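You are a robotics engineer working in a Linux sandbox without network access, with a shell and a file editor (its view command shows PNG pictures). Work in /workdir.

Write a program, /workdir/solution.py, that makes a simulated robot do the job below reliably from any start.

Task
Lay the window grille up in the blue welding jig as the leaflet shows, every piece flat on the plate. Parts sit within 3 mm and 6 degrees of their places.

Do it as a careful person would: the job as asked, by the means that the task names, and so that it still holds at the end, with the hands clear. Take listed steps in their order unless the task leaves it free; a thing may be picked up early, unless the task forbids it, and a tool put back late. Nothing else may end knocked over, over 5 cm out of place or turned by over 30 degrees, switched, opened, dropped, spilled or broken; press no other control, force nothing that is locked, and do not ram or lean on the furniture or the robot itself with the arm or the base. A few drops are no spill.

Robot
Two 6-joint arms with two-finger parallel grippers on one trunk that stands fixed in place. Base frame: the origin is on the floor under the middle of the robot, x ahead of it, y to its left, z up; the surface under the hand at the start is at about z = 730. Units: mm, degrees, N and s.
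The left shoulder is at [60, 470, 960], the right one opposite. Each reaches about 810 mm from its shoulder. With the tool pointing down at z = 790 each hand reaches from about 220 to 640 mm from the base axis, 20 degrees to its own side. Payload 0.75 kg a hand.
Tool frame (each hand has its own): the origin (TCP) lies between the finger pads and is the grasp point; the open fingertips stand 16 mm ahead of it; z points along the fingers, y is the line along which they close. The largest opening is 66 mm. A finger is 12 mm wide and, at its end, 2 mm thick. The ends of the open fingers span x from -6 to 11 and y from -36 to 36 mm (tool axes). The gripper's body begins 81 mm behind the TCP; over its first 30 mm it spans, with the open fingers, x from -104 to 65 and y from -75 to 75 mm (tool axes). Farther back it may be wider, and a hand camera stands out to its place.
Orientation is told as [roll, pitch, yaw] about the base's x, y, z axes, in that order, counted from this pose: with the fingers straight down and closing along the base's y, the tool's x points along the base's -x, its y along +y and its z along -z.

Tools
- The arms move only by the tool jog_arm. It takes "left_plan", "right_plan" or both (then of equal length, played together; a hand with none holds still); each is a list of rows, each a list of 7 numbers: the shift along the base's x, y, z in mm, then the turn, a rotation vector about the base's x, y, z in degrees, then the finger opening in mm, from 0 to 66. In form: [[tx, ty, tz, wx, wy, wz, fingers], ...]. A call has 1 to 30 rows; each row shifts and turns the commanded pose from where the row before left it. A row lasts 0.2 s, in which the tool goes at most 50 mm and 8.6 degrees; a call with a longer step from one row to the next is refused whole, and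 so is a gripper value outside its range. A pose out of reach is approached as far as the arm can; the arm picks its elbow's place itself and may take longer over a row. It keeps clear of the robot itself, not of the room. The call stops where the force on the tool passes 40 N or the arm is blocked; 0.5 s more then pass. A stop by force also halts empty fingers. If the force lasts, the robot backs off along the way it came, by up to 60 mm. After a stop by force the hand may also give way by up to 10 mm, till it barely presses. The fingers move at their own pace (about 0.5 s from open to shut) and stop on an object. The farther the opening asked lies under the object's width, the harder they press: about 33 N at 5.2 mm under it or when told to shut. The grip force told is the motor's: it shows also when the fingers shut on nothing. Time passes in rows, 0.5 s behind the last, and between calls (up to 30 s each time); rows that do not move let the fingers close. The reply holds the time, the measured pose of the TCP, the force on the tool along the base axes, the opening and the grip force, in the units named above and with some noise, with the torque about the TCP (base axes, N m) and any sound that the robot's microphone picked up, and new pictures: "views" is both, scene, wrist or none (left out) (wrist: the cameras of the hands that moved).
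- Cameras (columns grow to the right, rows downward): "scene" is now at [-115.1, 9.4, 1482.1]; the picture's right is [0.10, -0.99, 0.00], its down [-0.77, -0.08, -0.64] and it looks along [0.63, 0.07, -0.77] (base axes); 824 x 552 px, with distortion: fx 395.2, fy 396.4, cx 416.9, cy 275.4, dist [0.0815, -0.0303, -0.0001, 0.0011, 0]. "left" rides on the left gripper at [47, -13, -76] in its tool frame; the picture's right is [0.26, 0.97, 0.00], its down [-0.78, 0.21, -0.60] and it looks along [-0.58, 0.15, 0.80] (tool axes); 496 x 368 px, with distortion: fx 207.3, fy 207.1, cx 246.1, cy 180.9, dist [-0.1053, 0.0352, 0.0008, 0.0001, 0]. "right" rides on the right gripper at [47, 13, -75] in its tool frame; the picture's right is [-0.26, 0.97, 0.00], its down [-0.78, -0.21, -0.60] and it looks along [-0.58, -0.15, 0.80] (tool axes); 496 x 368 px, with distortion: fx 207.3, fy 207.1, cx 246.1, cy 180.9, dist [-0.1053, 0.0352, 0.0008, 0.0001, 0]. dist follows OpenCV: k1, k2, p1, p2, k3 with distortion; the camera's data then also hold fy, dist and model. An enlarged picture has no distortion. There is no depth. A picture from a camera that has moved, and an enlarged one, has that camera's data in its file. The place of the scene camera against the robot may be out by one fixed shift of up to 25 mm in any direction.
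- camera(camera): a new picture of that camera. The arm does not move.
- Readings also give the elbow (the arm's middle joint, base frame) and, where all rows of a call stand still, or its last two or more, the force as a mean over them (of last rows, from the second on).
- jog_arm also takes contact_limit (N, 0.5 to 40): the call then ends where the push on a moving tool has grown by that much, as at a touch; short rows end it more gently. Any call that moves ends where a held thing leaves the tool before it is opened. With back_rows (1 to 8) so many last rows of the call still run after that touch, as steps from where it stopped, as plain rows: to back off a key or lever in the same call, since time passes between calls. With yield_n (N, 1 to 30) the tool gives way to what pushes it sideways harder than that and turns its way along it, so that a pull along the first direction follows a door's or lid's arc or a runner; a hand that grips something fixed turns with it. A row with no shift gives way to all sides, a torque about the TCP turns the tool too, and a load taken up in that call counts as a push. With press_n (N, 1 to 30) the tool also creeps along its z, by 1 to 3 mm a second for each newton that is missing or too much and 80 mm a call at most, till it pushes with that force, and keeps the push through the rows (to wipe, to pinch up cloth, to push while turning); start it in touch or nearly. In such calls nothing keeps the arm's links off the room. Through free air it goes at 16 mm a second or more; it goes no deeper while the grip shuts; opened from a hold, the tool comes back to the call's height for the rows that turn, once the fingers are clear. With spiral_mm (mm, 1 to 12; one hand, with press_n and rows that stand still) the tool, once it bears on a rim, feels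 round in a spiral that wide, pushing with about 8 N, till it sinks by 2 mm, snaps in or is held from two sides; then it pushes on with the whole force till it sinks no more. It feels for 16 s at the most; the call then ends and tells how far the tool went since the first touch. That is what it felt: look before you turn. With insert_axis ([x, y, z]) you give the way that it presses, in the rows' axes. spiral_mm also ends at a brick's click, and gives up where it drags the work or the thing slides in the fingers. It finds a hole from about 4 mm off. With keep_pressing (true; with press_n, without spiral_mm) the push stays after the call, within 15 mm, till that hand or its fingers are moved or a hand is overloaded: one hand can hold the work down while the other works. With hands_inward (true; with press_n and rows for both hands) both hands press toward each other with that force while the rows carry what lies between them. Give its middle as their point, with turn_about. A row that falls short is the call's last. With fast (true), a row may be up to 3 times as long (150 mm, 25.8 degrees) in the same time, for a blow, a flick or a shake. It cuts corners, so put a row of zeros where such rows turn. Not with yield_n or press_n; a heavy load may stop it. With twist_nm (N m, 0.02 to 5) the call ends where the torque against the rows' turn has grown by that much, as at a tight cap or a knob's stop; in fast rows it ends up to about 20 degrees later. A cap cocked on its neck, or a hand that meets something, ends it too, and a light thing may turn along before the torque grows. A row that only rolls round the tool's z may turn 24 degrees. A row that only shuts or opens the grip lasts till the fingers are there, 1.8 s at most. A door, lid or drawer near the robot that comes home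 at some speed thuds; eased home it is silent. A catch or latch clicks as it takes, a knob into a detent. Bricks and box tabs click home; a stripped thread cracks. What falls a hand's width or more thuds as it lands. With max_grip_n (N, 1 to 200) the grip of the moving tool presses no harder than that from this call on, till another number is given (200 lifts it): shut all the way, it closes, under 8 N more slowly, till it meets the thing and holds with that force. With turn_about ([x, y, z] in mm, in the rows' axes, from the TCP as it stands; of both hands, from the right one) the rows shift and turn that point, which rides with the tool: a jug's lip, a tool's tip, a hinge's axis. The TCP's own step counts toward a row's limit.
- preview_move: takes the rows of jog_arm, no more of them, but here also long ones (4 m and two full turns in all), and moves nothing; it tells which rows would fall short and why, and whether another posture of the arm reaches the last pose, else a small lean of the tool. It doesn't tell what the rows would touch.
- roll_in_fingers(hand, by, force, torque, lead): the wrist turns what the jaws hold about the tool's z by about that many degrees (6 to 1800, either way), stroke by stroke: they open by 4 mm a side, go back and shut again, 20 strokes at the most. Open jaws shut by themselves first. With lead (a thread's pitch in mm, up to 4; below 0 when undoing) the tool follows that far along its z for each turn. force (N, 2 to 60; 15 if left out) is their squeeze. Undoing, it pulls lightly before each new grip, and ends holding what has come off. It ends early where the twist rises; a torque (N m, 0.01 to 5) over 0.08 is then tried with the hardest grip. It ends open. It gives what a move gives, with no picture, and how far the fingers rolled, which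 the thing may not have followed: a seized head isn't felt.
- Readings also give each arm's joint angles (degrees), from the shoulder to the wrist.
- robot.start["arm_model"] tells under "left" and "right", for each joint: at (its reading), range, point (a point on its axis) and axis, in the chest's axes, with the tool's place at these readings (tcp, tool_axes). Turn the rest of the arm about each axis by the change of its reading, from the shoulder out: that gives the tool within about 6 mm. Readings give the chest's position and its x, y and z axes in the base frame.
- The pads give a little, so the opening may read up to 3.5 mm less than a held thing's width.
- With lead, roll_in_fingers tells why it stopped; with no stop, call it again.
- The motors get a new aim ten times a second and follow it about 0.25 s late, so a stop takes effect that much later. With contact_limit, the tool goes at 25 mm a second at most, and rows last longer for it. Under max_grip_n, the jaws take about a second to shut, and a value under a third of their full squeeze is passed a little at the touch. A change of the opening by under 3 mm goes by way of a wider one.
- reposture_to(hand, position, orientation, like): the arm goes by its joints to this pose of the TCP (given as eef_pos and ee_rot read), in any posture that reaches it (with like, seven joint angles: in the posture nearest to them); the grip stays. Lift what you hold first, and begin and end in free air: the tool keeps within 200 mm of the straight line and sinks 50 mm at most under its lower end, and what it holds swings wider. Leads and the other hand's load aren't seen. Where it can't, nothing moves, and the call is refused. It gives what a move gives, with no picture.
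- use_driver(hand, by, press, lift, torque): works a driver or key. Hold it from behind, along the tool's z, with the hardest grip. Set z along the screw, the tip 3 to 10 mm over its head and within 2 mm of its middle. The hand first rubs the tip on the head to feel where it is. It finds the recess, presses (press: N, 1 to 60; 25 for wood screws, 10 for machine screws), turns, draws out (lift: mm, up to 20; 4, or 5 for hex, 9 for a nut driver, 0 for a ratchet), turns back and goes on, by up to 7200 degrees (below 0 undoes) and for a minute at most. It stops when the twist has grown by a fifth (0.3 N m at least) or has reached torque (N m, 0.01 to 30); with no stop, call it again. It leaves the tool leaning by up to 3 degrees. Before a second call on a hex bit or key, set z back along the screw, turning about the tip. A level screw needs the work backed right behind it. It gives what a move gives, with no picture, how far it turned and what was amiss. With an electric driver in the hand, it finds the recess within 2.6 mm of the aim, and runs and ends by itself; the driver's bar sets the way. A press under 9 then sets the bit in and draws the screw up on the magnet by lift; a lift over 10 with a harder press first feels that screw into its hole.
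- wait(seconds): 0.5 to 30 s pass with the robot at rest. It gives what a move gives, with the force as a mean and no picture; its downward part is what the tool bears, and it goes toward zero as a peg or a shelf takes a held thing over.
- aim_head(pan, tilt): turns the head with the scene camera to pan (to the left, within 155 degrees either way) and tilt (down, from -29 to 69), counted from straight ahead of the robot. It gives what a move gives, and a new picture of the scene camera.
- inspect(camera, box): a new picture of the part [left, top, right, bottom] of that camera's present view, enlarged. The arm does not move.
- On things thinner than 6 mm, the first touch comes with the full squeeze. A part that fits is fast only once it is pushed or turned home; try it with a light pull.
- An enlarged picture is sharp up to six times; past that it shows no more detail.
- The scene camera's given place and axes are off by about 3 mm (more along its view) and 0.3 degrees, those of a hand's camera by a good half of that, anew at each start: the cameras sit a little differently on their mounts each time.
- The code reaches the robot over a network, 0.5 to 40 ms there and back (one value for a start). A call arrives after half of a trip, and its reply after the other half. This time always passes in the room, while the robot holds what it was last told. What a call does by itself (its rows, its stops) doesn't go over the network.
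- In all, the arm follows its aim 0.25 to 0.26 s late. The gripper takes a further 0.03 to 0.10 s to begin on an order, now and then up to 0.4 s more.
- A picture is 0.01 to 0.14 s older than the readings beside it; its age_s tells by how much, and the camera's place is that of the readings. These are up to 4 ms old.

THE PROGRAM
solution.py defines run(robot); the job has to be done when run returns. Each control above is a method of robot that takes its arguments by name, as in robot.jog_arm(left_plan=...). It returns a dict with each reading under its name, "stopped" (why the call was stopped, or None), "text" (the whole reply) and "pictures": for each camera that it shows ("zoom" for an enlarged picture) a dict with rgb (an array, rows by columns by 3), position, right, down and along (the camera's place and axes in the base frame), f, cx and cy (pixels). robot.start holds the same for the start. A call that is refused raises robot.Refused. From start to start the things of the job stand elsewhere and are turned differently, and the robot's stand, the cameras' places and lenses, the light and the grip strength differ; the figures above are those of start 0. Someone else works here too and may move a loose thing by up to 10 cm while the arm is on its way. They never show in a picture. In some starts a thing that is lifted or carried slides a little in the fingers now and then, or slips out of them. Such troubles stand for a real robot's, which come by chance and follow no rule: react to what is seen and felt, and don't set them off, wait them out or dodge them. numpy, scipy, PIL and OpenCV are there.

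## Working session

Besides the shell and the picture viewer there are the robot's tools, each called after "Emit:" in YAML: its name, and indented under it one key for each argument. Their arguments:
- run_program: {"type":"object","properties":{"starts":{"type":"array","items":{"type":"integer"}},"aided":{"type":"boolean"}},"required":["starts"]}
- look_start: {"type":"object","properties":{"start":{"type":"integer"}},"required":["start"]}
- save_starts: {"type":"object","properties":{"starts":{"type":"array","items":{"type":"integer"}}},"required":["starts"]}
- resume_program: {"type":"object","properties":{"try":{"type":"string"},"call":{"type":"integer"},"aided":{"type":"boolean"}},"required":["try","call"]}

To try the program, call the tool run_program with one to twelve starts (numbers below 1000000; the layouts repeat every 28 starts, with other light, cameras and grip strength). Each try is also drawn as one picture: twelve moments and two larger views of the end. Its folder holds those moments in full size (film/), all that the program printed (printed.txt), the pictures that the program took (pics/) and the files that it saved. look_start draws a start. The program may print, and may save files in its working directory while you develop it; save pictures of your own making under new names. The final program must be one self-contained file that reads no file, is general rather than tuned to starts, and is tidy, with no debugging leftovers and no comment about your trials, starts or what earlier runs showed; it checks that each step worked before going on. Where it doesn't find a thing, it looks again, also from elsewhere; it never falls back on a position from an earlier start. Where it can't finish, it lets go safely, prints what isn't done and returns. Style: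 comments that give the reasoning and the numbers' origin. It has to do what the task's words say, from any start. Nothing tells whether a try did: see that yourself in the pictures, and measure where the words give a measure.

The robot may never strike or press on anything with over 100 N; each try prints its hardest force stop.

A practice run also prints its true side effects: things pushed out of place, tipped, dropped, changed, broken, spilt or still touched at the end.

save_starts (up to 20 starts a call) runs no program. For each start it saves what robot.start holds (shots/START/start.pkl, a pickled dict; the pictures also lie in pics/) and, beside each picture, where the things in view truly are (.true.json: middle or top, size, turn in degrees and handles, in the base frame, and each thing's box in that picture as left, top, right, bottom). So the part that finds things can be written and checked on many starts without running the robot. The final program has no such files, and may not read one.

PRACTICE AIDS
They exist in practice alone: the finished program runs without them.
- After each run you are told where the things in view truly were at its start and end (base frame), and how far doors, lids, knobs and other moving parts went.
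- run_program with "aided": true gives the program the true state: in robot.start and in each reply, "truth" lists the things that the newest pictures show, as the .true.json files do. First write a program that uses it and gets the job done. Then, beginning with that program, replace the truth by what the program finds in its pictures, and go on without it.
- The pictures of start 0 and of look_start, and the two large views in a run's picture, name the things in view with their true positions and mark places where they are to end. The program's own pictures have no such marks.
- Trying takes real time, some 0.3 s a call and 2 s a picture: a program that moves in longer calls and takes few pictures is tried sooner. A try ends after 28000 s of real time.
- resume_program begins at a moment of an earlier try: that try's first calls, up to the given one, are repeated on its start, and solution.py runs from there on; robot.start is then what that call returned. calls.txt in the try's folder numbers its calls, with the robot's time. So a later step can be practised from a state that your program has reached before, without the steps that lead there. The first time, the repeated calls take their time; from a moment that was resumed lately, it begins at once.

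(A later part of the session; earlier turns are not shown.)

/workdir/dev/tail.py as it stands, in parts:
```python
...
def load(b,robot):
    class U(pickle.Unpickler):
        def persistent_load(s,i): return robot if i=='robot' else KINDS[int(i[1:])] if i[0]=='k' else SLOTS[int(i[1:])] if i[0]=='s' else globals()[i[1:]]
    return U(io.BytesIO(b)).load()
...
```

```bash
cd /workdir && cat dev/r.sh; dev/r.sh 028_start94 230 330 | cut -c1-200
```

```text
#!/bin/bash
awk -F'[][ ]' -v a=$2 -v b=$3 '$2>=a && $2<=b' /workdir/runs/$1/dev.txt | sed -E 's/ +/ /g; s/\[ /[/g; s/ sd \[[^]]*\]//; s/^\[([0-9]+) [0-9]+s\]/\1/' | grep -v "${4:-zzzz}" | cut -c1-150
230 jig: hand s0.86 seen 148 arm-world [-0.4 -0.4 -0.2 -0.0 0.0 0.0] jig [427.9 -12.5 90.5]
230 fit grasp s [77 81] seen 665 d [0.1 0.0 -0.5 -0.2 0.4 -0.2] #25
230 tip in part [-0.5 -0.1 -3.0] roll -0.0 lean -39.2
230 in hand: off [-1.2 2.0 0.1 0.3 -0.2 -0.0] top 1.5
231 slide 1 miss [-1.6 -1.8 2.0 0.3 -0.2 -0.1] F [9.8 -7.5 -0.5] w 19.3
233 jig: hand s0.87 seen 150 arm-world [-0.4 -0.5 0.1 -0.1 0.0 0.0] jig [427.9 -12.5 90.5]
233 fit grasp s [75 81] seen 638 d [0.0 0.1 0.0 -0.1 0.0 -0.1] #26
233 tip in part [-0.5 -0.2 -3.0] roll -0.0 lean -39.1
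233 in hand: off [-0.2 1.9 -1.3 0.5 0.1 -0.0] top -0.1
233 LEAD True
234 fingers 33.3 -> 33.2 grip 0.0
238 travel miss [-0.4 -0.1 -2.1 -0.1 0.6 0.1]
239 jig: hand s0.69 seen 795 arm-world [-0.2 -0.8 -0.3 0.0 -0.2 0.1] jig [427.9 -12.5 90.5]
239 fit laid s [77 78] seen 1125 d [-0.3 -0.0 -0.3 -0.1 -0.1 -0.1] #27
239 fit laid s [83 82] seen 960 d [0.0 -0.1 -5.5 -0.2 -1.0 -0.2] #28
239 RESULT LONG ok [0.3 0.1 -0.1] [-0.0 0.3 -0.3]
239 checkpoint
239 PICK left SHORT(404,260,771 y-90 t0) roll 0 lean 5 w20 open 35 tip [0.0 -0.0 -3.0] q [-28.8 41.7 96.2 -5.4 41.5 -113.6]
241 travel miss [1.0 1.0 -0.9 0.0 -0.1 -0.1]
243 fit before grasp s [80] seen 488 d [0.5 0.3 -1.7 0.8 -0.2 0.1] #29
244 slide 1 miss [-1.5 0.8 -0.6 0.1 -0.2 0.2] F [-6.7 5.5 1.6] w 35.5
245 slide 1 miss [-2.4 -0.1 -0.3 -0.1 0.4 0.1] F [2.7 0.3 2.7] w 35.5
246 slide 1 miss [-0.6 0.2 -0.2 0.1 0.0 -0.1] F [2.0 -0.4 3.5] w 35.5
247 slide 1 miss [-0.8 0.9 -0.9 0.0 0.0 -0.3] F [1.1 -1.4 2.5] w 35.5
248 slide 1 miss [-0.4 1.1 0.2 0.0 0.2 0.1] F [1.2 -1.5 2.9] w 35.5
249 fingers 0 -> 19.5 grip 33.1
251 fit grasp s [81] seen 395 d [-0.1 -0.0 0.3 -0.4 1.6 0.2] #30
251 tip in part [1.0 0.2 -3.5] roll -1.6 lean 4.6
251 LAY left SHORT [109.8 0.0] side [1.0 0.0] q [-47.0 55.6 60.6 6.5 63.5 130.3]
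254 travel miss [0.8 -0.2 0.5 0.0 -0.2 -0.1]
256 jig: hand s0.79 seen 295 arm-world [-1.2 -0.4 -0.8 -0.0 -0.1 -0.0] jig [427.9 -12.4 90.6]
256 fit grasp s [75 71] seen 582 d [2.4 0.2 0.4 0.6 -0.5 -0.2] #31
256 tip in part [-1.4 0.0 -3.8] roll -1.0 lean 4.0
256 in hand: off [3.6 0.7 37.2 -0.6 -0.7 -0.1] top 39.3
257 slide 1 miss [-1.0 0.6 -0.2 0.2 -0.1 0.1] F [2.6 -2.6 2.3] w 19.5
258 slide 1 miss [-1.8 -0.3 1.0 0.0 0.1 -0.0] F [2.9 -1.6 2.1] w 19.5
259 slide 1 miss [-1.3 -0.4 -1.0 0.0 0.2 -0.0] F [2.6 -2.1 2.3] w 19.5
260 slide 1 miss [1.5 -1.1 2.1 -0.2 -0.6 -0.2] F [-0.9 3.6 1.0] w 19.5
261 slide 1 miss [0.0 1.1 0.9 -0.3 -0.3 0.2] F [-5.4 6.2 0.5] w 19.5
262 slide 1 miss [0.1 -0.6 1.4 -0.6 -0.2 0.1] F [2.4 -3.3 -0.1] w 19.5
263 slide 3 miss [-2.3 1.0 -9.6 0.7 0.5 -0.1] F [-1.6 3.3 9.9] w 19.5
265 jig: hand s0.66 seen 212 arm-world [-0.7 -0.5 -0.2 -0.0 -0.0 0.0] jig [427.9 -12.5 90.5]
265 fit grasp s [74 76] seen 490 d [2.1 0.1 -0.3 0.0 5.6 -0.2] #32
265 tip in part [-3.1 -0.1 -3.9] roll -0.9 lean 9.6
265 in hand: off [-1.3 -0.4 8.3 4.8 0.5 -0.1] top 17.4
266 slide 1 miss [-4.3 -1.8 -0.6 -0.3 -0.2 -0.1] F [-7.6 10.3 5.4] w 19.5
268 jig: hand s0.70 seen 210 arm-world [-0.6 -0.3 -0.1 -0.0 -0.0 0.0] jig [427.9 -12.5 90.5]
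268 fit grasp s [77 76] seen 500 d [-0.4 -0.0 -0.3 0.3 0.5 -0.1] #33
268 tip in part [-2.8 -0.1 -3.6] roll -0.5 lean 10.1
268 in hand: off [-1.9 -0.4 8.2 5.2 -0.2 0.0] top 18.1
269 slide 1 miss [-4.6 2.2 -4.2 0.3 0.1 0.0] F [2.5 -3.7 12.9] w 19.5
271 jig: hand s0.77 seen 208 arm-world [-0.8 -0.5 -0.3 0.0 -0.0 0.0] jig [428.0 -12.5 90.5]
271 fit grasp s [71 80] seen 498 d [-0.0 -0.0 -0.2 -0.0 0.3 0.2] #34
271 tip in part [-2.7 -0.0 -3.3] roll -0.6 lean 10.4
271 in hand: off [-2.5 -1.1 8.0 5.1 0.2 0.1] top 17.6
272 slide 1 miss [-4.8 1.8 -0.4 0.1 -0.2 -0.1] F [1.2 -2.6 6.2] w 19.5
274 jig: hand s0.79 seen 208 arm-world [-0.8 -0.5 -0.2 0.0 -0.0 0.0] jig [427.9 -12.4 90.5]
274 fit grasp s [75 83] seen 500 d [-0.3 -0.0 -0.2 0.1 0.4 0.0] #35
274 tip in part [-2.4 0.0 -3.2] roll -0.4 lean 10.8
274 in hand: off [-2.5 -0.9 7.9 5.4 0.2 0.1] top 18.0
275 slide 1 miss [-4.4 1.7 -0.2 0.0 -0.3 -0.1] F [5.4 -7.5 6.9] w 19.5
277 jig: hand s0.78 seen 210 arm-world [-0.7 -0.4 -0.2 -0.0 -0.0 0.0] jig [427.9 -12.4 90.5]
277 fit grasp s [76 79] seen 498 d [0.1 -0.0 -0.2 0.1 0.0 -0.0] #36
277 tip in part [-2.5 0.0 -3.0] roll -0.3 lean 10.9
277 in hand: off [-2.4 -0.9 7.7 5.5 0.1 0.1] top 17.9
277 LEAD False
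279 travel miss [1.0 -1.8 0.2 -0.1 -0.1 0.0]
281 jig: hand s0.79 seen 335 arm-world [-0.8 -0.2 -0.6 -0.0 -0.1 -0.0] jig [427.9 -12.5 90.6]
281 fit grasp s [77 79] seen 510 d [-1.8 -0.0 0.6 -0.6 0.3 0.1] #37
281 tip in part [-0.7 0.1 -3.6] roll -0.9 lean 11.2
281 in hand: off [5.0 5.6 37.5 0.3 0.4 0.1] top 39.0
282 slide 1 miss [-1.2 -1.5 2.6 -0.4 -0.4 0.2] F [-7.8 9.6 0.5] w 19.5
283 slide 1 miss [-2.8 0.8 -1.3 0.4 0.1 0.1] F [1.5 -2.4 2.4] w 19.5
284 slide 1 miss [-1.7 0.0 -0.4 0.3 -0.1 -0.0] F [2.1 -1.7 1.6] w 19.5
285 slide 1 miss [0.0 -0.2 -0.6 0.3 -0.1 -0.1] F [2.1 -1.4 2.4] w 19.5
286 slide 1 miss [1.0 -0.1 1.5 -0.1 0.1 -0.3] F [-4.5 7.2 1.1] w 19.5
287 slide 3 miss [-2.5 2.1 -9.5 0.4 0.8 0.0] F [-1.4 2.5 11.0] w 19.5
289 jig: hand s0.70 seen 225 arm-world [-0.9 -0.3 -0.2 0.0 0.0 -0.0] jig [428.0 -12.5 90.5]
289 fit grasp s [78 98] seen 388 d [0.3 0.1 -0.2 0.1 5.9 -0.1] #38
289 tip in part [-0.7 -0.1 -3.5] roll -0.8 lean 17.1
289 in hand: off [-2.2 0.8 8.4 4.7 0.3 -0.1] top 17.3
290 slide 1 miss [-2.8 1.9 -0.4 0.1 -0.3 0.1] F [1.8 -3.8 7.4] w 19.5
292 jig: hand s0.71 seen 230 arm-world [-0.7 -0.3 -0.3 0.0 -0.0 -0.0] jig [428.0 -12.4 90.5]
292 fit grasp s [79 73] seen 395 d [0.3 -0.0 -0.2 0.1 1.1 -0.1] #39
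292 tip in part [-1.0 -0.0 -3.4] roll -0.7 lean 18.1
292 in hand: off [-2.3 0.5 8.2 5.8 0.2 -0.2] top 18.9
293 slide 1 miss [-3.1 1.9 -4.6 0.1 -0.3 0.2] F [-3.4 2.2 9.4] w 19.5
295 jig: hand s0.71 seen 218 arm-world [-0.8 -0.3 -0.2 0.0 0.0 0.0] jig [428.0 -12.5 90.5]
295 fit grasp s [79 73] seen 400 d [-0.3 -0.0 0.1 0.2 0.2 -0.0] #40
295 tip in part [-0.7 -0.0 -3.4] roll -0.6 lean 18.3
295 in hand: off [-2.2 0.7 8.2 5.9 0.0 -0.2] top 19.2
296 slide 1 miss [-3.2 1.9 -4.3 0.1 -0.2 0.2] F [0.3 -2.5 14.4] w 19.5
298 jig: hand s0.72 seen 220 arm-world [-0.5 -0.3 -0.3 0.0 -0.0 -0.0] jig [428.1 -12.5 90.5]
298 fit grasp s [78 75] seen 395 d [-0.0 0.0 0.1 0.0 0.0 0.0] #41
298 tip in part [-0.7 -0.0 -3.5] roll -0.5 lean 18.3
298 in hand: off [-2.3 0.4 8.3 5.9 0.0 -0.1] top 19.2
299 slide 1 miss [-3.5 1.9 -0.6 0.1 -0.0 0.1] F [-1.6 -1.0 9.7] w 19.5
301 jig: hand s0.78 seen 232 arm-world [-0.8 -0.4 -0.1 0.0 -0.0 0.0] jig [428.1 -12.5 90.5]
301 fit grasp s [79 75] seen 385 d [0.2 0.0 -0.0 -0.1 -0.0 0.1] #42
301 tip in part [-0.9 -0.0 -3.4] roll -0.6 lean 18.3
301 in hand: off [-2.3 -0.4 8.3 5.6 0.2 -0.0] top 18.8
301 LEAD False
303 travel miss [1.0 -0.2 1.1 -0.1 -0.2 -0.1]
305 jig: hand s0.78 seen 362 arm-world [-0.4 -0.3 -0.1 -0.0 -0.0 -0.1] jig [427.9 -12.5 90.5]
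305 fit grasp s [79 68] seen 395 d [-0.0 -0.0 0.0 -0.2 -0.6 0.1] #43
305 tip in part [-0.9 0.0 -3.5] roll -0.8 lean 17.7
305 in hand: off [3.4 4.0 35.3 -0.7 0.1 0.3] top 37.4
306 slide 1 miss [0.8 -0.5 0.7 -0.1 -0.6 -0.1] F [-8.3 9.0 -0.2] w 19.5
307 slide 1 miss [-2.0 0.3 -1.5 0.3 0.1 0.1] F [1.8 -1.1 1.6] w 19.5
308 slide 1 miss [-1.7 -0.5 0.1 0.1 0.0 0.0] F [0.3 0.5 1.5] w 19.5
309 slide 1 miss [-0.7 0.0 -1.1 0.1 0.0 -0.1] F [2.4 -1.7 2.5] w 19.5
310 slide 1 miss [1.0 -0.7 1.4 0.0 -0.1 -0.1] F [3.8 -3.0 1.2] w 19.5
311 slide 3 miss [-4.3 1.8 -9.2 0.3 0.9 -0.2] F [0.8 0.8 11.5] w 19.5
313 jig: hand s0.69 seen 285 arm-world [-0.5 -0.4 -0.4 -0.0 -0.0 0.1] jig [428.1 -12.6 90.5]
313 fit grasp s [79 0] seen 365 d [0.3 0.1 -0.3 -0.2 5.5 -0.2] #44
313 tip in part [-0.8 -0.0 -3.3] roll -0.9 lean 23.2
313 in hand: off [-1.8 -1.2 8.2 4.3 0.4 -0.2] top 16.4
314 slide 1 miss [-4.3 1.2 -1.2 -0.2 0.0 0.1] F [3.1 -0.3 6.4] w 19.5
316 jig: hand s0.74 seen 278 arm-world [-0.6 -0.5 -0.1 -0.0 -0.0 -0.0] jig [428.0 -12.5 90.5]
316 fit grasp s [80 0] seen 370 d [0.1 -0.0 -0.1 0.1 1.2 0.1] #45
316 tip in part [-0.8 -0.0 -3.2] roll -0.9 lean 24.3
316 in hand: off [-1.8 -0.9 8.2 5.2 0.2 0.1] top 18.0
317 slide 1 miss [-4.9 1.4 -4.6 0.2 0.2 0.2] F [2.9 -3.6 11.1] w 19.5
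319 jig: hand s0.73 seen 280 arm-world [-0.4 -0.6 -0.1 -0.0 -0.0 -0.0] jig [428.1 -12.5 90.5]
319 fit grasp s [81 0] seen 365 d [0.2 0.0 0.3 0.2 1.0 0.1] #46
319 tip in part [-0.9 -0.0 -3.5] roll -0.7 lean 25.3
319 in hand: off [-1.9 -1.4 8.4 5.8 0.1 -0.0] top 19.1
320 slide 1 miss [-5.1 1.4 -4.7 0.1 -0.2 0.1] F [1.7 -2.3 14.2] w 19.5
322 jig: hand s0.74 seen 282 arm-world [-0.3 -0.5 -0.1 -0.0 -0.0 -0.0] jig [428.1 -12.5 90.5]
322 fit grasp s [81 0] seen 365 d [0.2 -0.0 0.3 0.2 0.8 -0.0] #47
322 tip in part [-1.0 -0.0 -3.8] roll -0.5 lean 26.1
322 in hand: off [-2.1 -1.9 8.7 6.4 0.0 -0.1] top 20.6
323 slide 1 miss [-4.7 1.1 -0.8 -0.1 -0.2 0.0] F [-0.7 2.4 7.7] w 19.5
325 jig: hand s0.74 seen 278 arm-world [-0.3 -0.4 -0.2 -0.0 -0.0 0.0] jig [428.0 -12.5 90.5]
325 fit grasp s [80 0] seen 365 d [-0.0 -0.0 -0.0 0.1 0.1 0.0] #48
325 tip in part [-1.0 0.0 -3.8] roll -0.4 lean 26.2
325 in hand: off [-1.9 -1.6 8.7 6.4 -0.2 -0.0] top 20.6
325 LEAD False
325 TROUBLE the short mitred tube does not go into its place
325 fit last s [80 0] seen 365 d [-0.0 -0.0 -0.0 0.1 0.1 0.0] #49
326 PUTTING left roll -0
327 travel miss [0.2 1.2 -0.2 -0.0 0.0 0.0]
328 fit grasp s [77] seen 368 d [-0.0 -0.0 0.4 0.1 -0.1 0.1] #50
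328 tip in part [-1.0 0.0 -4.2] roll -0.3 lean 26.1
329 slide 1 miss [-0.6 0.1 -0.9 0.1 -0.3 -0.2] F [-6.5 6.2 3.1] w 19.5
330 slide 1 miss [-0.8 0.6 0.3 0.2 -0.2 0.1] F [0.7 0.1 3.4] w 19.5
```

View /workdir/runs/028_start94/f034.jpg

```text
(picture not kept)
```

```bash
cd /workdir && dev/r.sh 028_start94 150 232 "slide\|travel\|tip in" | cut -c1-200; dev/r.sh 028_start94 330 420 "slide\|travel\|tip in" | cut -c1-200
```

```text
151 fit before grasp s [81] seen 548 d [-0.1 0.2 -3.0 1.2 -0.0 -0.1] #11
159 fingers 0 -> 19.4 grip 32.9
161 fit grasp s [76] seen 380 d [-0.2 0.0 -0.5 -0.2 0.9 0.2] #12
161 LAY left LONG [0.0 89.5] side [0.0 1.0] q [-58.9 61.6 50.1 -0.4 65.3 -148.6]
164 jig: hand s0.83 seen 378 arm-world [-1.2 0.6 0.1 -0.1 0.0 -0.0] jig [428.1 -12.5 90.5]
164 fit grasp s [64 85] seen 925 d [-0.0 -0.7 1.4 0.1 1.1 0.2] #13
164 in hand: off [1.3 0.6 36.5 1.2 -0.3 0.1] top 38.3
173 jig: hand s0.76 seen 292 arm-world [-1.0 0.6 0.8 -0.0 0.0 -0.0] jig [428.0 -12.5 90.5]
173 fit grasp s [77 70] seen 792 d [0.5 0.4 -0.2 -0.1 -0.4 -0.4] #14
173 in hand: off [1.5 -1.7 0.5 -0.7 0.4 -0.0] top 2.3
176 jig: hand s0.70 seen 280 arm-world [-0.9 0.4 0.6 -0.0 0.0 -0.0] jig [428.0 -12.5 90.5]
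176 fit grasp s [76 71] seen 790 d [0.0 -0.1 0.3 0.0 0.1 0.0] #15
176 in hand: off [1.7 -1.6 -0.1 -0.5 0.3 0.0] top 1.6
179 jig: hand s0.68 seen 275 arm-world [-0.6 0.1 0.5 -0.1 0.0 -0.0] jig [428.0 -12.5 90.5]
179 fit grasp s [71 71] seen 760 d [-0.2 0.0 -0.3 0.0 1.0 0.0] #16
179 in hand: off [1.6 -1.5 -0.2 0.4 0.2 0.0] top 1.3
182 jig: hand s0.74 seen 270 arm-world [-0.5 0.2 0.2 -0.1 0.0 -0.0] jig [428.0 -12.5 90.5]
182 fit grasp s [69 74] seen 752 d [-0.0 0.2 0.0 -0.1 0.0 0.0] #17
182 in hand: off [0.6 -1.6 -1.0 0.4 0.2 0.0] top 0.5
182 LEAD True
183 fingers 33.4 -> 33.3 grip 0.0
189 jig: hand s0.67 seen 765 arm-world [-0.3 -0.2 1.2 -0.0 0.0 -0.0] jig [428.0 -12.5 90.5]
189 fit laid s [73 81] seen 980 d [0.7 0.6 -0.8 0.1 0.1 0.0] #18
189 fit laid s [77 83] seen 1000 d [0.6 0.6 -6.1 0.3 1.6 0.1] #19
189 RESULT LONG ok [0.9 0.0 -0.4] [0.6 -0.7 -0.7]
189 checkpoint
189 PICK RAKE left LONG(718,325,771 y-76 t1) slant 33 pull [-55.2 -14.8] tip [-90.6 33.0 -1.3] q [-8.8 74.6 35.8 20.8 41.8 -35.4]
192 fit before grasp s [84] seen 278 d [0.3 0.9 0.3 0.0 0.0 0.2] #20
207 survey jig [428.0 -12.5 772.4 0.1 0.1 90.5] 14 SHORT(404,260,771 y-90 t0) SHORT(559,260,771 y-90 t0) BAR(611,259,771 y-90 t0) BAR(484,304,771 y60 
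207 slots [11 20 9 10 7 5 5 6 5 5 7 3 3]
207 checkpoint
207 PICK left LONG(695,318,772 y-61 t1) roll 0 lean -40 w20 open 35 tip [0.0 0.0 -3.0] q [-4.5 78.7 30.5 -39.2 55.8 76.2]
210 fit before grasp s [67] seen 340 d [1.1 0.5 -1.7 -0.2 0.1 -1.0] #21
214 fingers 0 -> 19.3 grip 32.7
216 fit grasp s [87] seen 172 d [-0.1 0.1 -1.6 0.4 -1.5 0.3] #22
216 LAY left LONG [0.0 -89.5] side [0.0 -1.0] q [-36.9 78.5 25.8 -37.0 58.6 68.1]
219 jig: hand s0.77 seen 255 arm-world [-0.3 -1.6 -0.2 0.1 -0.1 0.1] jig [427.9 -12.5 90.5]
219 fit grasp s [69 73] seen 728 d [0.2 0.1 -1.1 -0.2 0.9 -0.2] #23
219 in hand: off [2.3 1.5 33.0 0.8 -0.3 -0.4] top 34.6
227 jig: hand s0.88 seen 152 arm-world [-0.3 -1.0 0.3 -0.1 0.0 0.0] jig [427.9 -12.5 90.5]
227 fit grasp s [73 72] seen 675 d [-0.1 0.8 0.8 0.0 0.2 0.1] #24
227 in hand: off [-2.1 1.7 1.9 -0.2 -0.3 0.3] top 3.6
230 jig: hand s0.86 seen 148 arm-world [-0.4 -0.4 -0.2 -0.0 0.0 0.0] jig [427.9 -12.5 90.5]
230 fit grasp s [77 81] seen 665 d [0.1 0.0 -0.5 -0.2 0.4 -0.2] #25
230 in hand: off [-1.2 2.0 0.1 0.3 -0.2 -0.0] top 1.5
331 fingers 33.5 -> 33.2 grip 0.0
332 PUT SHORT(432,188,770 y1 t0)
342 survey jig [428.0 -12.5 772.4 0.2 0.2 90.5] 14 SHORT(559,260,771 y-90 t0) BAR(611,259,771 y-90 t0) BAR(484,304,771 y60 t0) OVAL(340,-297,769 y143 
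342 slots [35 15 13 15 5 5 12 6 10 7 8 3]
342 checkpoint
342 PICK left SHORT(559,260,771 y-90 t0) roll 0 lean 5 w20 open 35 tip [0.0 -0.0 -3.0] q [-21.2 63.7 51.8 -3.6 64.1 -109.1]
346 fit before grasp s [76] seen 495 d [1.4 0.7 -1.8 1.1 0.5 -0.0] #51
350 fingers 0 -> 19.1 grip 33.6
352 fit grasp s [78] seen 388 d [-0.1 2.5 0.4 -1.9 1.7 0.2] #52
352 LAY left SHORT [109.8 0.0] side [1.0 0.0] q [-46.6 56.3 58.7 5.2 65.6 131.4]
357 jig: hand s0.81 seen 292 arm-world [-0.8 -0.1 -0.5 -0.0 -0.1 0.0] jig [427.9 -12.5 90.6]
357 fit grasp s [67 71] seen 595 d [3.0 0.1 0.3 0.5 0.8 -0.1] #53
357 in hand: off [3.7 0.4 37.4 0.6 -0.7 -0.1] top 39.5
364 jig: hand s0.69 seen 160 arm-world [-0.3 -0.2 0.0 -0.0 -0.0 0.0] jig [427.9 -12.5 90.5]
364 fit grasp s [80 73] seen 422 d [-0.0 0.0 0.2 0.3 -0.1 -0.2] #54
364 in hand: off [-1.4 3.4 0.7 -0.9 -0.0 -0.1] top 3.2
367 jig: hand s0.71 seen 168 arm-world [-0.0 -0.2 -0.1 -0.0 -0.0 0.0] jig [427.9 -12.5 90.5]
367 fit grasp s [80 68] seen 368 d [1.1 -0.0 -0.1 -0.1 -0.6 0.0] #55
367 in hand: off [-1.4 2.3 -0.5 -1.3 -0.1 -0.1] top 2.8
370 jig: hand s0.66 seen 180 arm-world [-0.4 -0.6 -0.8 0.2 -0.0 0.1] jig [427.9 -12.5 90.5]
370 fit grasp s [79 64] seen 325 d [0.4 -0.1 -0.2 -0.3 -0.7 0.1] #56
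370 in hand: off [-1.6 1.4 -1.8 -2.0 0.4 -0.1] top 2.5
373 jig: hand s0.63 seen 202 arm-world [-0.5 -0.5 0.3 0.0 0.0 0.1] jig [427.9 -12.5 90.5]
373 fit grasp s [78 72] seen 310 d [-0.0 0.0 0.1 -0.0 0.3 -0.0] #57
373 in hand: off [-1.7 1.2 -2.3 -1.7 0.3 -0.1] top 1.5
376 jig: hand s0.64 seen 202 arm-world [-0.4 -0.6 0.2 0.0 0.0 0.1] jig [427.9 -12.5 90.5]
376 fit grasp s [78 68] seen 325 d [-0.7 -0.0 0.0 -0.0 -0.3 0.0] #58
376 in hand: off [-1.8 1.6 -2.3 -2.0 0.3 -0.0] top 2.1
376 LEAD True
377 fingers 33.1 -> 33.1 grip 0.1
383 jig: hand s0.54 seen 652 arm-world [-0.1 -0.7 1.1 -0.1 -0.1 0.1] jig [427.9 -12.5 90.5]
383 fit laid s [55 73] seen 892 d [-2.0 -0.3 -0.3 -0.1 0.1 0.1] #59
383 fit laid s [66 74] seen 708 d [-2.0 -0.2 -7.5 -1.0 -1.4 -0.1] #60
383 RESULT SHORT ok [2.1 0.1 -0.2] [-0.2 2.0 -0.3]
383 checkpoint
383 PICK left SHORT(427,187,770 y1 t0) roll 0 lean 10 w20 open 35 tip [0.0 0.0 -3.0] q [-41.1 47.2 86.2 11.9 40.9 130.6]
387 fit before grasp s [61] seen 492 d [0.0 -0.2 -0.6 -0.3 -0.3 -0.1] #61
395 fingers 0 -> 19.4 grip 32.8
397 fit grasp s [88] seen 385 d [-0.0 -0.2 0.0 -1.6 -1.1 -0.3] #62
397 PUTTING left roll -2
400 fit grasp s [79] seen 330 d [0.6 0.0 -1.2 -0.8 0.8 0.1] #63
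403 fingers 33.4 -> 32.9 grip 0.0
404 PUT SHORT(263,69,758 y91 t0)
413 survey jig [428.0 -12.5 772.4 0.1 0.1 90.5] 14 BAR(611,259,771 y-90 t0) BAR(484,304,771 y60 t0) OVAL(340,-297,769 y143 t16) HOOP(531,-326,771 y-14
413 slots [39 13 15 5 6 12 5 13 14 8 3]
413 CLOSER SHORT(425,97,782 y1 t0)
420 jig: hand s0.58 seen 1090 arm-world [-0.4 1.5 -0.4 0.0 -0.1 -0.0] jig [427.9 -12.5 90.5]
420 fit closer s [76 81] seen 948 d [-2.7 -0.4 -4.7 -1.0 -0.2 0.1] #64
420 RESULT closer SHORT ok [0.6 0.1 0.2]
420 checkpoint
420 PICK right SHORT(259,77,758 y91 t0) roll 0 lean -5 w20 open 35 tip [0.0 0.0 -3.0] q [68.3 71.1 39.8 2.4 65.3 -21.8]
```

```bash
cd /workdir && for r in runs/02[678]_start*; do awk -v r=$r '/LAY .* SHORT/{p=1; print r, $0; n=0} p&&/in hand/{n++; if(n<=3) print "     ",$0} p&&/LEAD/{print "     ",$0; p=0}' $r/dev.txt | sed -E 's/ +/ /g; s/\[ /[/g; s/ q \[.*//; s/\[[0-9]+ [0-9]+s\]//; s/in hand: off//' | tr '\n' ' ' | sed 's/runs/\nruns/g'; done | cut -c1-210; echo; ls shots | head -3; python3 - <<'EOF'
import json,glob
f=sorted(glob.glob('/workdir/shots/*/pics/*scene*.true.json')+glob.glob('/workdir/shots/*/*scene*.true.json'))[0]
d=json.load(open(f)); print(f); print(json.dumps(d)[:900])
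EOF
```

```text
runs/026_start58  LAY left SHORT [109.8 0.0] side [1.0 0.0]    [3.5 0.0 33.4 0.5 -0.7 -0.5] top 35.4    [-1.4 0.2 0.5 -0.6 0.2 -0.1] top 2.5   LEAD True 
runs/026_start58  LAY right SHORT [-109.8 0.0] side [-1.0 0.0]    [-5.4 -0.5 35.9 1.6 0.8 0.8] top 39.8    [1.3 -0.7 2.1 0.7 -0.3 0.2] top 4.2   LEAD True 
runs/026_start72  LAY left SHORT [109.8 0.0] side [1.0 0.0]    [4.7 0.7 37.5 0.3 -0.5 -0.2] top 39.0    [-1.3 2.2 4.8 0.8 0.2 -0.2] top 7.1    [-2.2 0.0 0.7 0.6 -0.2 -0.2] top 2.7   LEAD True 
runs/026_start72  LAY right SHORT [-109.8 0.0] side [-1.0 0.0]    [-4.3 0.2 36.7 -0.8 -0.2 -0.2] top 39.0    [1.3 -1.5 5.6 -1.1 -0.4 0.3] top 8.4    [1.6 0.1 1.1 -0.4 -0.4 -0.1] top 2.7   LEAD True 
runs/026_start73  LAY left SHORT [109.8 0.0] side [1.0 0.0]    [4.0 -0.6 36.8 0.4 0.3 -0.1] top 38.4    [-1.3 3.5 1.2 -1.3 0.2 -0.1] top 4.5    [-1.3 2.9 0.3 -1.3 0.3 -0.1] top 3.4   LEAD True 
runs/026_start73  LAY right SHORT [-109.8 0.0] side [-1.0 0.0]    [-4.4 -3.1 36.4 2.1 0.4 0.8] top 41.0    [1.6 0.3 1.9 -0.1 -0.1 -0.0] top 3.1   LEAD True 
runs/026_start76  LAY left SHORT [109.8 0.0] side [1.0 0.0]    [3.4 -0.1 36.5 -0.5 -0.6 -0.5] top 38.5    [-1.4 -0.5 2.5 -2.2 1.0 -0.1] top 7.0    [-1.4 -0.2 0.8 -2.6 0.9 -0.3] top 6.1   LEAD True 
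runs/026_start76  LAY right SHORT [-109.8 0.0] side [-1.0 0.0]    [-4.4 -1.1 36.7 0.7 0.5 0.1] top 39.0    [1.4 1.2 1.4 0.3 0.2 0.0] top 2.9    [1.6 0.2 0.1 -0.7 0.3 0.1] top 2.4   LEAD True 
runs/026_start78  LAY left SHORT [109.8 0.0] side [1.0 0.0]    [5.7 0.6 37.3 0.1 0.0 -0.1] top 38.5    [-1.3 0.9 6.1 -1.1 0.4 -0.2] top 8.9    [-1.4 1.2 -0.6 0.2 -0.2 -0.1] top 0.7   LEAD True 
runs/026_start78  LAY right SHORT [-109.8 0.0] side [-1.0 0.0]    [-4.2 1.1 36.2 -1.4 0.6 -0.4] top 39.7    [1.7 -0.1 2.1 0.4 0.2 0.2] top 3.8   LEAD True 
runs/027_start84  LAY left SHORT [109.8 0.0] side [1.0 0.0]    [1.8 -3.5 36.6 1.9 0.2 -0.3] top 40.8    [-2.3 -2.5 9.0 5.1 -0.2 -0.0] top 18.7    [-2.4 -2.1 9.1 5.5 -0.1 0.0] top 19.4   LEAD False 
runs/027_start84  LAY right SHORT [-109.8 0.0] side [-1.0 0.0]    [-4.3 -2.9 37.0 0.8 0.5 0.2] top 39.4    [1.4 0.5 3.0 -0.9 -0.2 0.1] top 5.5   LEAD True 
runs/027_start85  LAY left SHORT [109.8 0.0] side [1.0 0.0]    [3.9 0.2 36.9 0.6 -0.8 0.0] top 39.0    [-1.3 -1.1 6.2 -2.3 0.0 -0.7] top 11.1    [-1.4 3.8 1.2 -1.8 0.9 -0.4] top 5.0   LEAD True 
runs/027_start85  LAY right SHORT [-109.8 0.0] side [-1.0 0.0]    [-3.7 1.5 36.1 -1.1 0.1 -0.1] top 39.0    [1.6 0.8 0.7 1.9 0.2 -0.1] top 4.9   LEAD True 
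runs/027_start87  LAY left SHORT [109.8 0.0] side [1.0 0.0]    [2.4 -0.1 36.3 0.6 0.5 -0.2] top 38.2    [-2.5 -3.1 8.8 4.8 0.5 0.3] top 17.8    [-2.7 -3.0 8.7 5.1 0.4 0.4] top 18.2   LEAD False 
runs/027_start87  LAY right SHORT [-109.8 0.0] side [-1.0 0.0]    [-3.9 0.5 37.2 -0.3 0.7 0.1] top 38.8    [1.0 0.3 3.2 0.3 -0.9 0.0] top 4.7   LEAD True 
runs/027_start90  LAY left SHORT [109.8 0.0] side [1.0 0.0]    [2.8 2.8 36.3 0.4 0.2 0.0] top 37.9    [-3.2 -3.0 10.8 3.4 0.1 0.4] top 17.5    [-2.5 -1.5 9.1 4.6 -0.6 0.4] top 17.9   LEAD False 
runs/027_start90  LAY right SHORT [-109.8 0.0] side [-1.0 0.0]    [-5.4 0.8 34.4 -1.1 0.4 -0.3] top 37.3    [1.4 -0.5 5.1 -0.7 -0.1 0.3] top 7.3    [1.6 -0.2 0.4 -0.2 0.1 0.1] top 1.9   LEAD True 
runs/027_start92  LAY left SHORT [109.8 0.0] side [1.0 0.0]    [6.2 -1.8 36.8 -1.4 0.6 0.4] top 40.1    [-1.6 -0.0 1.8 1.3 0.5 -0.4] top 4.9   LEAD True 
runs/027_start92  LAY left SHORT [-109.8 0.0] side [-1.0 0.0]    [0.5 0.3 34.6 0.2 -0.3 -0.2] top 36.0    [1.6 1.4 0.9 0.2 0.0 -0.1] top 2.3    [2.3 0.4 -1.0 0.1 -0.7 0.0] top 0.3   LEAD True 
runs/028_start102  LAY left SHORT [109.8 0.0] side [1.0 0.0]    [4.4 -2.1 37.1 0.4 -0.4 -0.3] top 38.9    [-1.2 -1.5 3.9 -1.0 0.3 -0.1] top 6.5    [-1.2 -0.3 -1.1 -1.0 0.3 -0.1] top 1.6   LEAD True 
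runs/028_start102  LAY right SHORT [-109.8 0.0] side [-1.0 0.0]    [-4.6 -3.7 36.5 3.6 0.5 0.9] top 43.7    [1.6 0.7 1.3 0.2 -0.1 0.1] top 2.7   LEAD True 
runs/028_start94  LAY left SHORT [109.8 0.0] side [1.0 0.0]    [3.6 0.7 37.2 -0.6 -0.7 -0.1] top 39.3    [-1.3 -0.4 8.3 4.8 0.5 -0.1] top 17.4    [-1.9 -0.4 8.2 5.2 -0.2 0.0] top 18.1   LEAD False 
runs/028_start94  LAY left SHORT [109.8 0.0] side [1.0 0.0]    [3.7 0.4 37.4 0.6 -0.7 -0.1] top 39.5    [-1.4 3.4 0.7 -0.9 -0.0 -0.1] top 3.2    [-1.4 2.3 -0.5 -1.3 -0.1 -0.1] top 2.8   LEAD True 
runs/028_start94  LAY right SHORT [-109.8 0.0] side [-1.0 0.0]    [-3.6 0.6 35.8 -1.0 -0.7 -0.2] top 38.4    [1.5 0.1 1.2 0.0 -0.2 0.1] top 2.2   LEAD True 
runs/028_start95  LAY left SHORT [109.8 0.0] side [1.0 0.0]    [3.3 0.8 36.8 -0.5 -0.1 -0.3] top 38.6    [-1.3 -1.9 1.8 -0.9 0.4 -0.2] top 4.3    [-1.3 -0.4 -0.6 -0.7 0.4 -0.3] top 1.5   LEAD True 
runs/028_start95  LAY right SHORT [-109.8 0.0] side [-1.0 0.0]    [-5.1 0.8 35.2 -0.2 0.5 0.1] top 36.6    [1.6 1.4 1.9 0.1 0.1 -0.1] top 3.1    [1.6 0.2 0.9 -0.1 0.3 0.1] top 2.0   LEAD True 
runs/028_start96  LAY left SHORT [109.8 0.0] side [1.0 0.0]    [4.9 1.7 35.1 -0.4 0.3 0.0] top 36.7    [-1.2 1.1 1.9 -1.5 0.3 -0.2] top 5.4    [-1.3 1.0 0.3 -1.5 0.3 -0.3] top 3.7   LEAD True 
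runs/028_start96  LAY right SHORT [-109.8 0.0] side [-1.0 0.0]    [-4.4 -3.6 36.0 0.5 -0.2 -0.2] top 37.8    [1.5 0.4 0.3 0.5 0.4 0.1] top 2.2   LEAD True 
runs/028_start98  LAY left SHORT [109.8 0.0] side [1.0 0.0]    [5.7 -3.9 35.0 1.1 -0.9 -0.2] top 38.0    [-1.8 -2.1 5.1 1.0 1.4 -0.4] top 7.7    [-2.6 -1.9 2.1 1.9 2.5 -0.5] top 6.1   LEAD True 
runs/028_start98  LAY left SHORT [-109.8 0.0] side [-1.0 0.0]    [-1.9 -1.3 34.9 -0.2 -0.4 -0.2] top 36.2    [2.1 -0.7 -1.2 -0.0 -0.4 -0.1] top -0.2   LEAD True 

0
1
10
/workdir/shots/0/pics/000_scene.true.json
{"time_s": 0.0, "things": [{"name": "welding jig", "centre": [578.0, 10.0, 754.0], "size": [290.0, 250.0, 24.0], "yaw": -90.0, "tilt": 0, "foot_top_z": [742.0, 766.0], "box": [385, 207, 512, 291]}, {"name": "long mitred tube", "centre": [713.0, 346.0, 752.0], "size": [238.0, 20.0, 20.0], "yaw": -98.0, "tilt": 0, "foot_top_z": [742.0, 762.0], "box": [315, 200, 355, 210]}, {"name": "long mitred tube", "centre": [469.0, 375.0, 752.0], "size": [238.0, 20.0, 20.0], "yaw": 89.0, "tilt": 0, "foot_top_z": [742.0, 762.0], "box": [241, 258, 342, 277]}, {"name": "short mitred tube", "centre": [562.0, 340.0, 752.0], "size": [197.0, 20.0, 20.0], "yaw": -91.0, "tilt": 0, "foot_top_z": [742.0, 762.0], "box": [280, 231, 358, 248]}, {"name": "short mitred tube", "centre": [374.0, 232.0, 752.0], "size": [197.0, 20.0, 20.0], "yaw": 61.0, "tilt": 0, "foot_top_z": [742.0, 762.0], "box": [307, 283, 377, 332]}
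```

```bash
cd /workdir && dev/r.sh 028_start95 420 530 "travel\|tip in\|jig: hand\|fit grasp" | cut -c1-170 | head -90
```

```text
420 slide 1 miss [2.2 -1.1 0.3 -0.0 0.1 0.2] F [-10.4 3.8 1.1] w 35.5
421 slide 1 miss [1.9 -0.7 -0.0 -0.0 -0.2 0.1] F [-9.1 5.1 2.2] w 35.5
422 slide 1 miss [-0.6 0.1 -0.7 -0.0 -0.1 0.1] F [-10.1 3.2 2.3] w 35.5
423 slide 1 miss [-2.3 0.3 -0.2 -0.0 0.2 0.0] F [2.3 -0.2 3.6] w 35.5
424 slide 1 miss [0.1 0.6 -0.3 0.2 0.2 -0.1] F [2.4 -0.8 3.5] w 35.5
425 fingers 0 -> 19.5 grip 20.7
427 LAY left BAR [36.6 0.0] side [0.0 1.0] q [-50.7 62.0 49.1 3.7 64.8 -50.4]
430 in hand: off [1.0 -5.2 41.6 -4.0 -1.5 -0.0] top 48.2
431 slide 1 miss [0.3 0.1 0.6 -0.2 -0.2 -0.1] F [12.1 -13.4 -4.2] w 19.5
432 slide 1 miss [-0.0 0.7 -1.1 0.0 0.0 0.2] F [2.0 -1.8 2.2] w 19.5
433 slide 1 miss [0.1 -2.0 1.1 -0.6 -0.3 0.1] F [-3.4 3.1 0.3] w 19.5
434 slide 3 miss [0.2 -0.2 0.0 0.3 0.2 -0.5] F [-10.2 11.7 1.5] w 19.5
435 slide 1 miss [-1.8 0.3 -4.2 0.0 0.3 0.1] F [-11.2 14.5 5.2] w 19.5
437 in hand: off [-1.5 2.7 9.0 1.4 3.0 0.4] top 12.3
438 slide 1 miss [4.5 1.6 0.7 -0.1 -0.3 -0.0] F [-12.2 12.4 2.4] w 19.5
440 in hand: off [-1.1 2.3 8.6 1.3 2.8 0.3] top 11.7
441 slide 1 miss [2.3 1.1 -8.3 -0.1 -0.4 0.0] F [-13.6 13.4 15.5] w 19.5
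443 in hand: off [-1.3 2.4 8.8 1.3 2.5 0.3] top 11.9
444 slide 1 miss [4.9 1.8 0.2 0.1 -0.2 0.1] F [-14.5 12.8 9.6] w 19.5
446 in hand: off [-1.2 2.3 8.5 1.2 2.6 0.2] top 11.6
447 slide 1 miss [4.3 1.4 0.3 -0.0 -0.4 0.3] F [-19.5 17.0 11.9] w 19.5
449 in hand: off [-1.0 2.0 8.1 1.0 2.7 0.1] top 10.9
449 LEAD False
453 in hand: off [2.3 -9.6 39.3 -5.4 -1.4 -0.2] top 47.9
454 slide 1 miss [0.9 0.4 1.4 -0.7 -0.8 0.0] F [-1.8 1.0 1.4] w 19.5
455 slide 1 miss [-0.1 1.3 -0.4 -0.4 -0.4 0.0] F [1.3 -1.9 2.2] w 19.5
456 slide 1 miss [-0.7 -0.3 1.0 -0.6 -0.1 -0.0] F [2.9 -2.2 1.7] w 19.5
457 slide 1 miss [2.0 -1.2 0.8 -0.8 -0.8 -0.1] F [-10.8 10.8 0.0] w 19.5
458 slide 1 miss [-1.0 0.2 0.2 -0.5 -0.1 0.1] F [-9.2 10.3 0.2] w 19.5
459 slide 1 miss [0.6 0.1 0.2 0.0 -0.1 0.1] F [2.1 -2.9 1.6] w 19.5
460 slide 1 miss [0.2 0.1 0.9 0.1 -0.0 0.1] F [2.1 -3.2 0.9] w 19.5
461 slide 3 miss [0.2 0.2 -0.4 0.3 0.2 -0.3] F [-11.9 12.1 1.0] w 19.5
462 slide 1 miss [-1.1 0.5 -5.4 -0.1 -0.0 0.1] F [-10.7 12.2 6.5] w 19.5
464 in hand: off [-1.5 2.7 8.7 0.7 1.1 0.0] top 10.9
465 slide 1 miss [2.5 1.5 -8.3 -0.0 -0.2 0.1] F [-15.1 15.2 13.8] w 19.5
467 in hand: off [-1.4 2.1 8.5 1.0 1.2 0.0] top 11.0
468 slide 1 miss [4.4 1.4 3.3 -0.3 -0.4 0.3] F [-15.0 14.1 6.8] w 19.5
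470 in hand: off [-0.9 2.6 5.7 -0.7 1.1 -0.1] top 7.8
471 slide 1 miss [4.7 1.4 0.4 -0.2 -0.2 0.2] F [-17.6 15.9 8.7] w 19.5
473 in hand: off [-1.0 3.8 5.5 -0.9 1.0 -0.1] top 7.8
474 slide 1 miss [5.8 1.0 0.4 -0.3 -0.4 0.4] F [-19.9 18.1 10.2] w 19.5
476 in hand: off [-1.0 3.9 5.5 -0.7 0.7 0.0] top 7.6
476 LEAD False
480 in hand: off [3.8 -6.5 36.8 -4.1 -2.5 -0.0] top 43.7
481 slide 1 miss [-0.4 2.1 -1.4 0.5 0.1 -0.2] F [12.5 -14.8 -4.0] w 19.5
482 slide 1 miss [-1.0 0.9 -1.4 0.3 0.4 0.0] F [0.8 -2.1 2.0] w 19.5
483 slide 1 miss [1.3 -1.1 0.4 -0.3 -0.3 0.2] F [-11.4 11.8 -0.4] w 19.5
484 slide 1 miss [-0.2 0.5 -1.0 -0.0 0.0 0.2] F [-10.8 12.0 0.4] w 19.5
485 slide 1 miss [-0.1 1.0 -0.2 0.2 0.0 0.1] F [0.6 -2.4 2.0] w 19.5
486 slide 1 miss [0.2 -0.7 -0.1 -0.1 -0.2 0.1] F [0.8 0.3 2.1] w 19.5
487 slide 3 miss [0.8 -0.5 1.6 -0.0 -0.1 -0.3] F [-11.4 12.9 1.1] w 19.5
488 slide 1 miss [-0.2 -0.5 -2.4 -0.1 0.3 0.0] F [-2.0 4.0 5.5] w 19.5
490 in hand: off [-0.5 0.3 4.3 -1.4 2.2 -0.6] top 7.5
491 slide 1 miss [2.1 1.1 -3.3 -0.1 -0.3 0.3] F [-15.9 16.4 7.8] w 19.5
493 in hand: off [-0.9 1.4 5.3 -0.8 1.7 -0.1] top 7.6
494 slide 1 miss [3.3 1.2 0.7 -0.1 -0.2 0.1] F [-15.1 15.0 6.0] w 19.5
496 in hand: off [-0.9 2.4 5.5 -0.5 1.6 -0.0] top 7.5
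497 slide 1 miss [4.3 0.9 0.8 -0.3 -0.3 0.1] F [-18.0 17.4 8.1] w 19.5
499 in hand: off [-0.9 2.7 5.6 -0.4 1.2 0.0] top 7.3
500 slide 1 miss [4.5 1.2 0.4 -0.2 -0.5 0.3] F [-19.9 18.4 10.6] w 19.5
502 in hand: off [-0.9 2.8 5.6 -0.4 1.0 0.0] top 7.3
502 LEAD False
502 TROUBLE the square-cut tube does not go into its place
502 fit last s [79 65] seen 568 d [-0.0 0.0 -0.0 0.1 -0.5 0.4] #72
503 PUTTING left roll 0
506 slide 1 miss [-0.5 -0.4 0.0 -0.1 -0.1 -0.0] F [-8.7 5.7 1.8] w 19.5
507 slide 1 miss [-0.3 0.8 -0.3 0.1 0.0 -0.0] F [1.0 0.0 3.5] w 19.5
508 fingers 33.5 -> 33.5 grip 0.1
509 PUT BAR(438,233,763 y-15 t0)
518 survey jig [427.9 11.2 764.5 0.1 0.1 89.5] 14 BAR(641,307,763 y-79 t0) HOOP(581,-326,763 y-161 t0) HOOP(706,-255,763 y46 t0) HOOP(424,-259,763 y17
518 slots [13 16 5 5 15 11 18 13 7 2]
518 checkpoint
518 PICK left BAR(641,307,763 y-79 t0) roll 0 lean -15 w20 open 35 tip [0.0 -0.0 -3.0] q [-12.0 72.3 35.8 -14.4 66.2 73.8]
521 fit before grasp s [81] seen 380 d [1.7 0.6 -5.0 0.3 -1.7 -0.2] #74
522 slide 1 miss [0.9 1.0 1.8 -0.2 -0.8 0.0] F [1.3 1.1 2.7] w 35.5
523 slide 1 miss [0.5 0.3 1.3 -0.1 -0.4 0.2] F [3.0 -1.2 1.5] w 35.5
524 slide 1 miss [-0.8 -0.2 -1.4 0.1 -0.2 0.1] F [2.7 -1.1 2.8] w 35.5
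525 slide 1 miss [-0.3 0.2 -0.6 0.2 -0.0 0.2] F [2.5 0.6 3.5] w 35.5
526 fingers 0 -> 19.4 grip 21.1
528 LAY left BAR [36.6 0.0] side [0.0 1.0] q [-55.5 57.7 60.0 20.2 52.8 -64.4]
```

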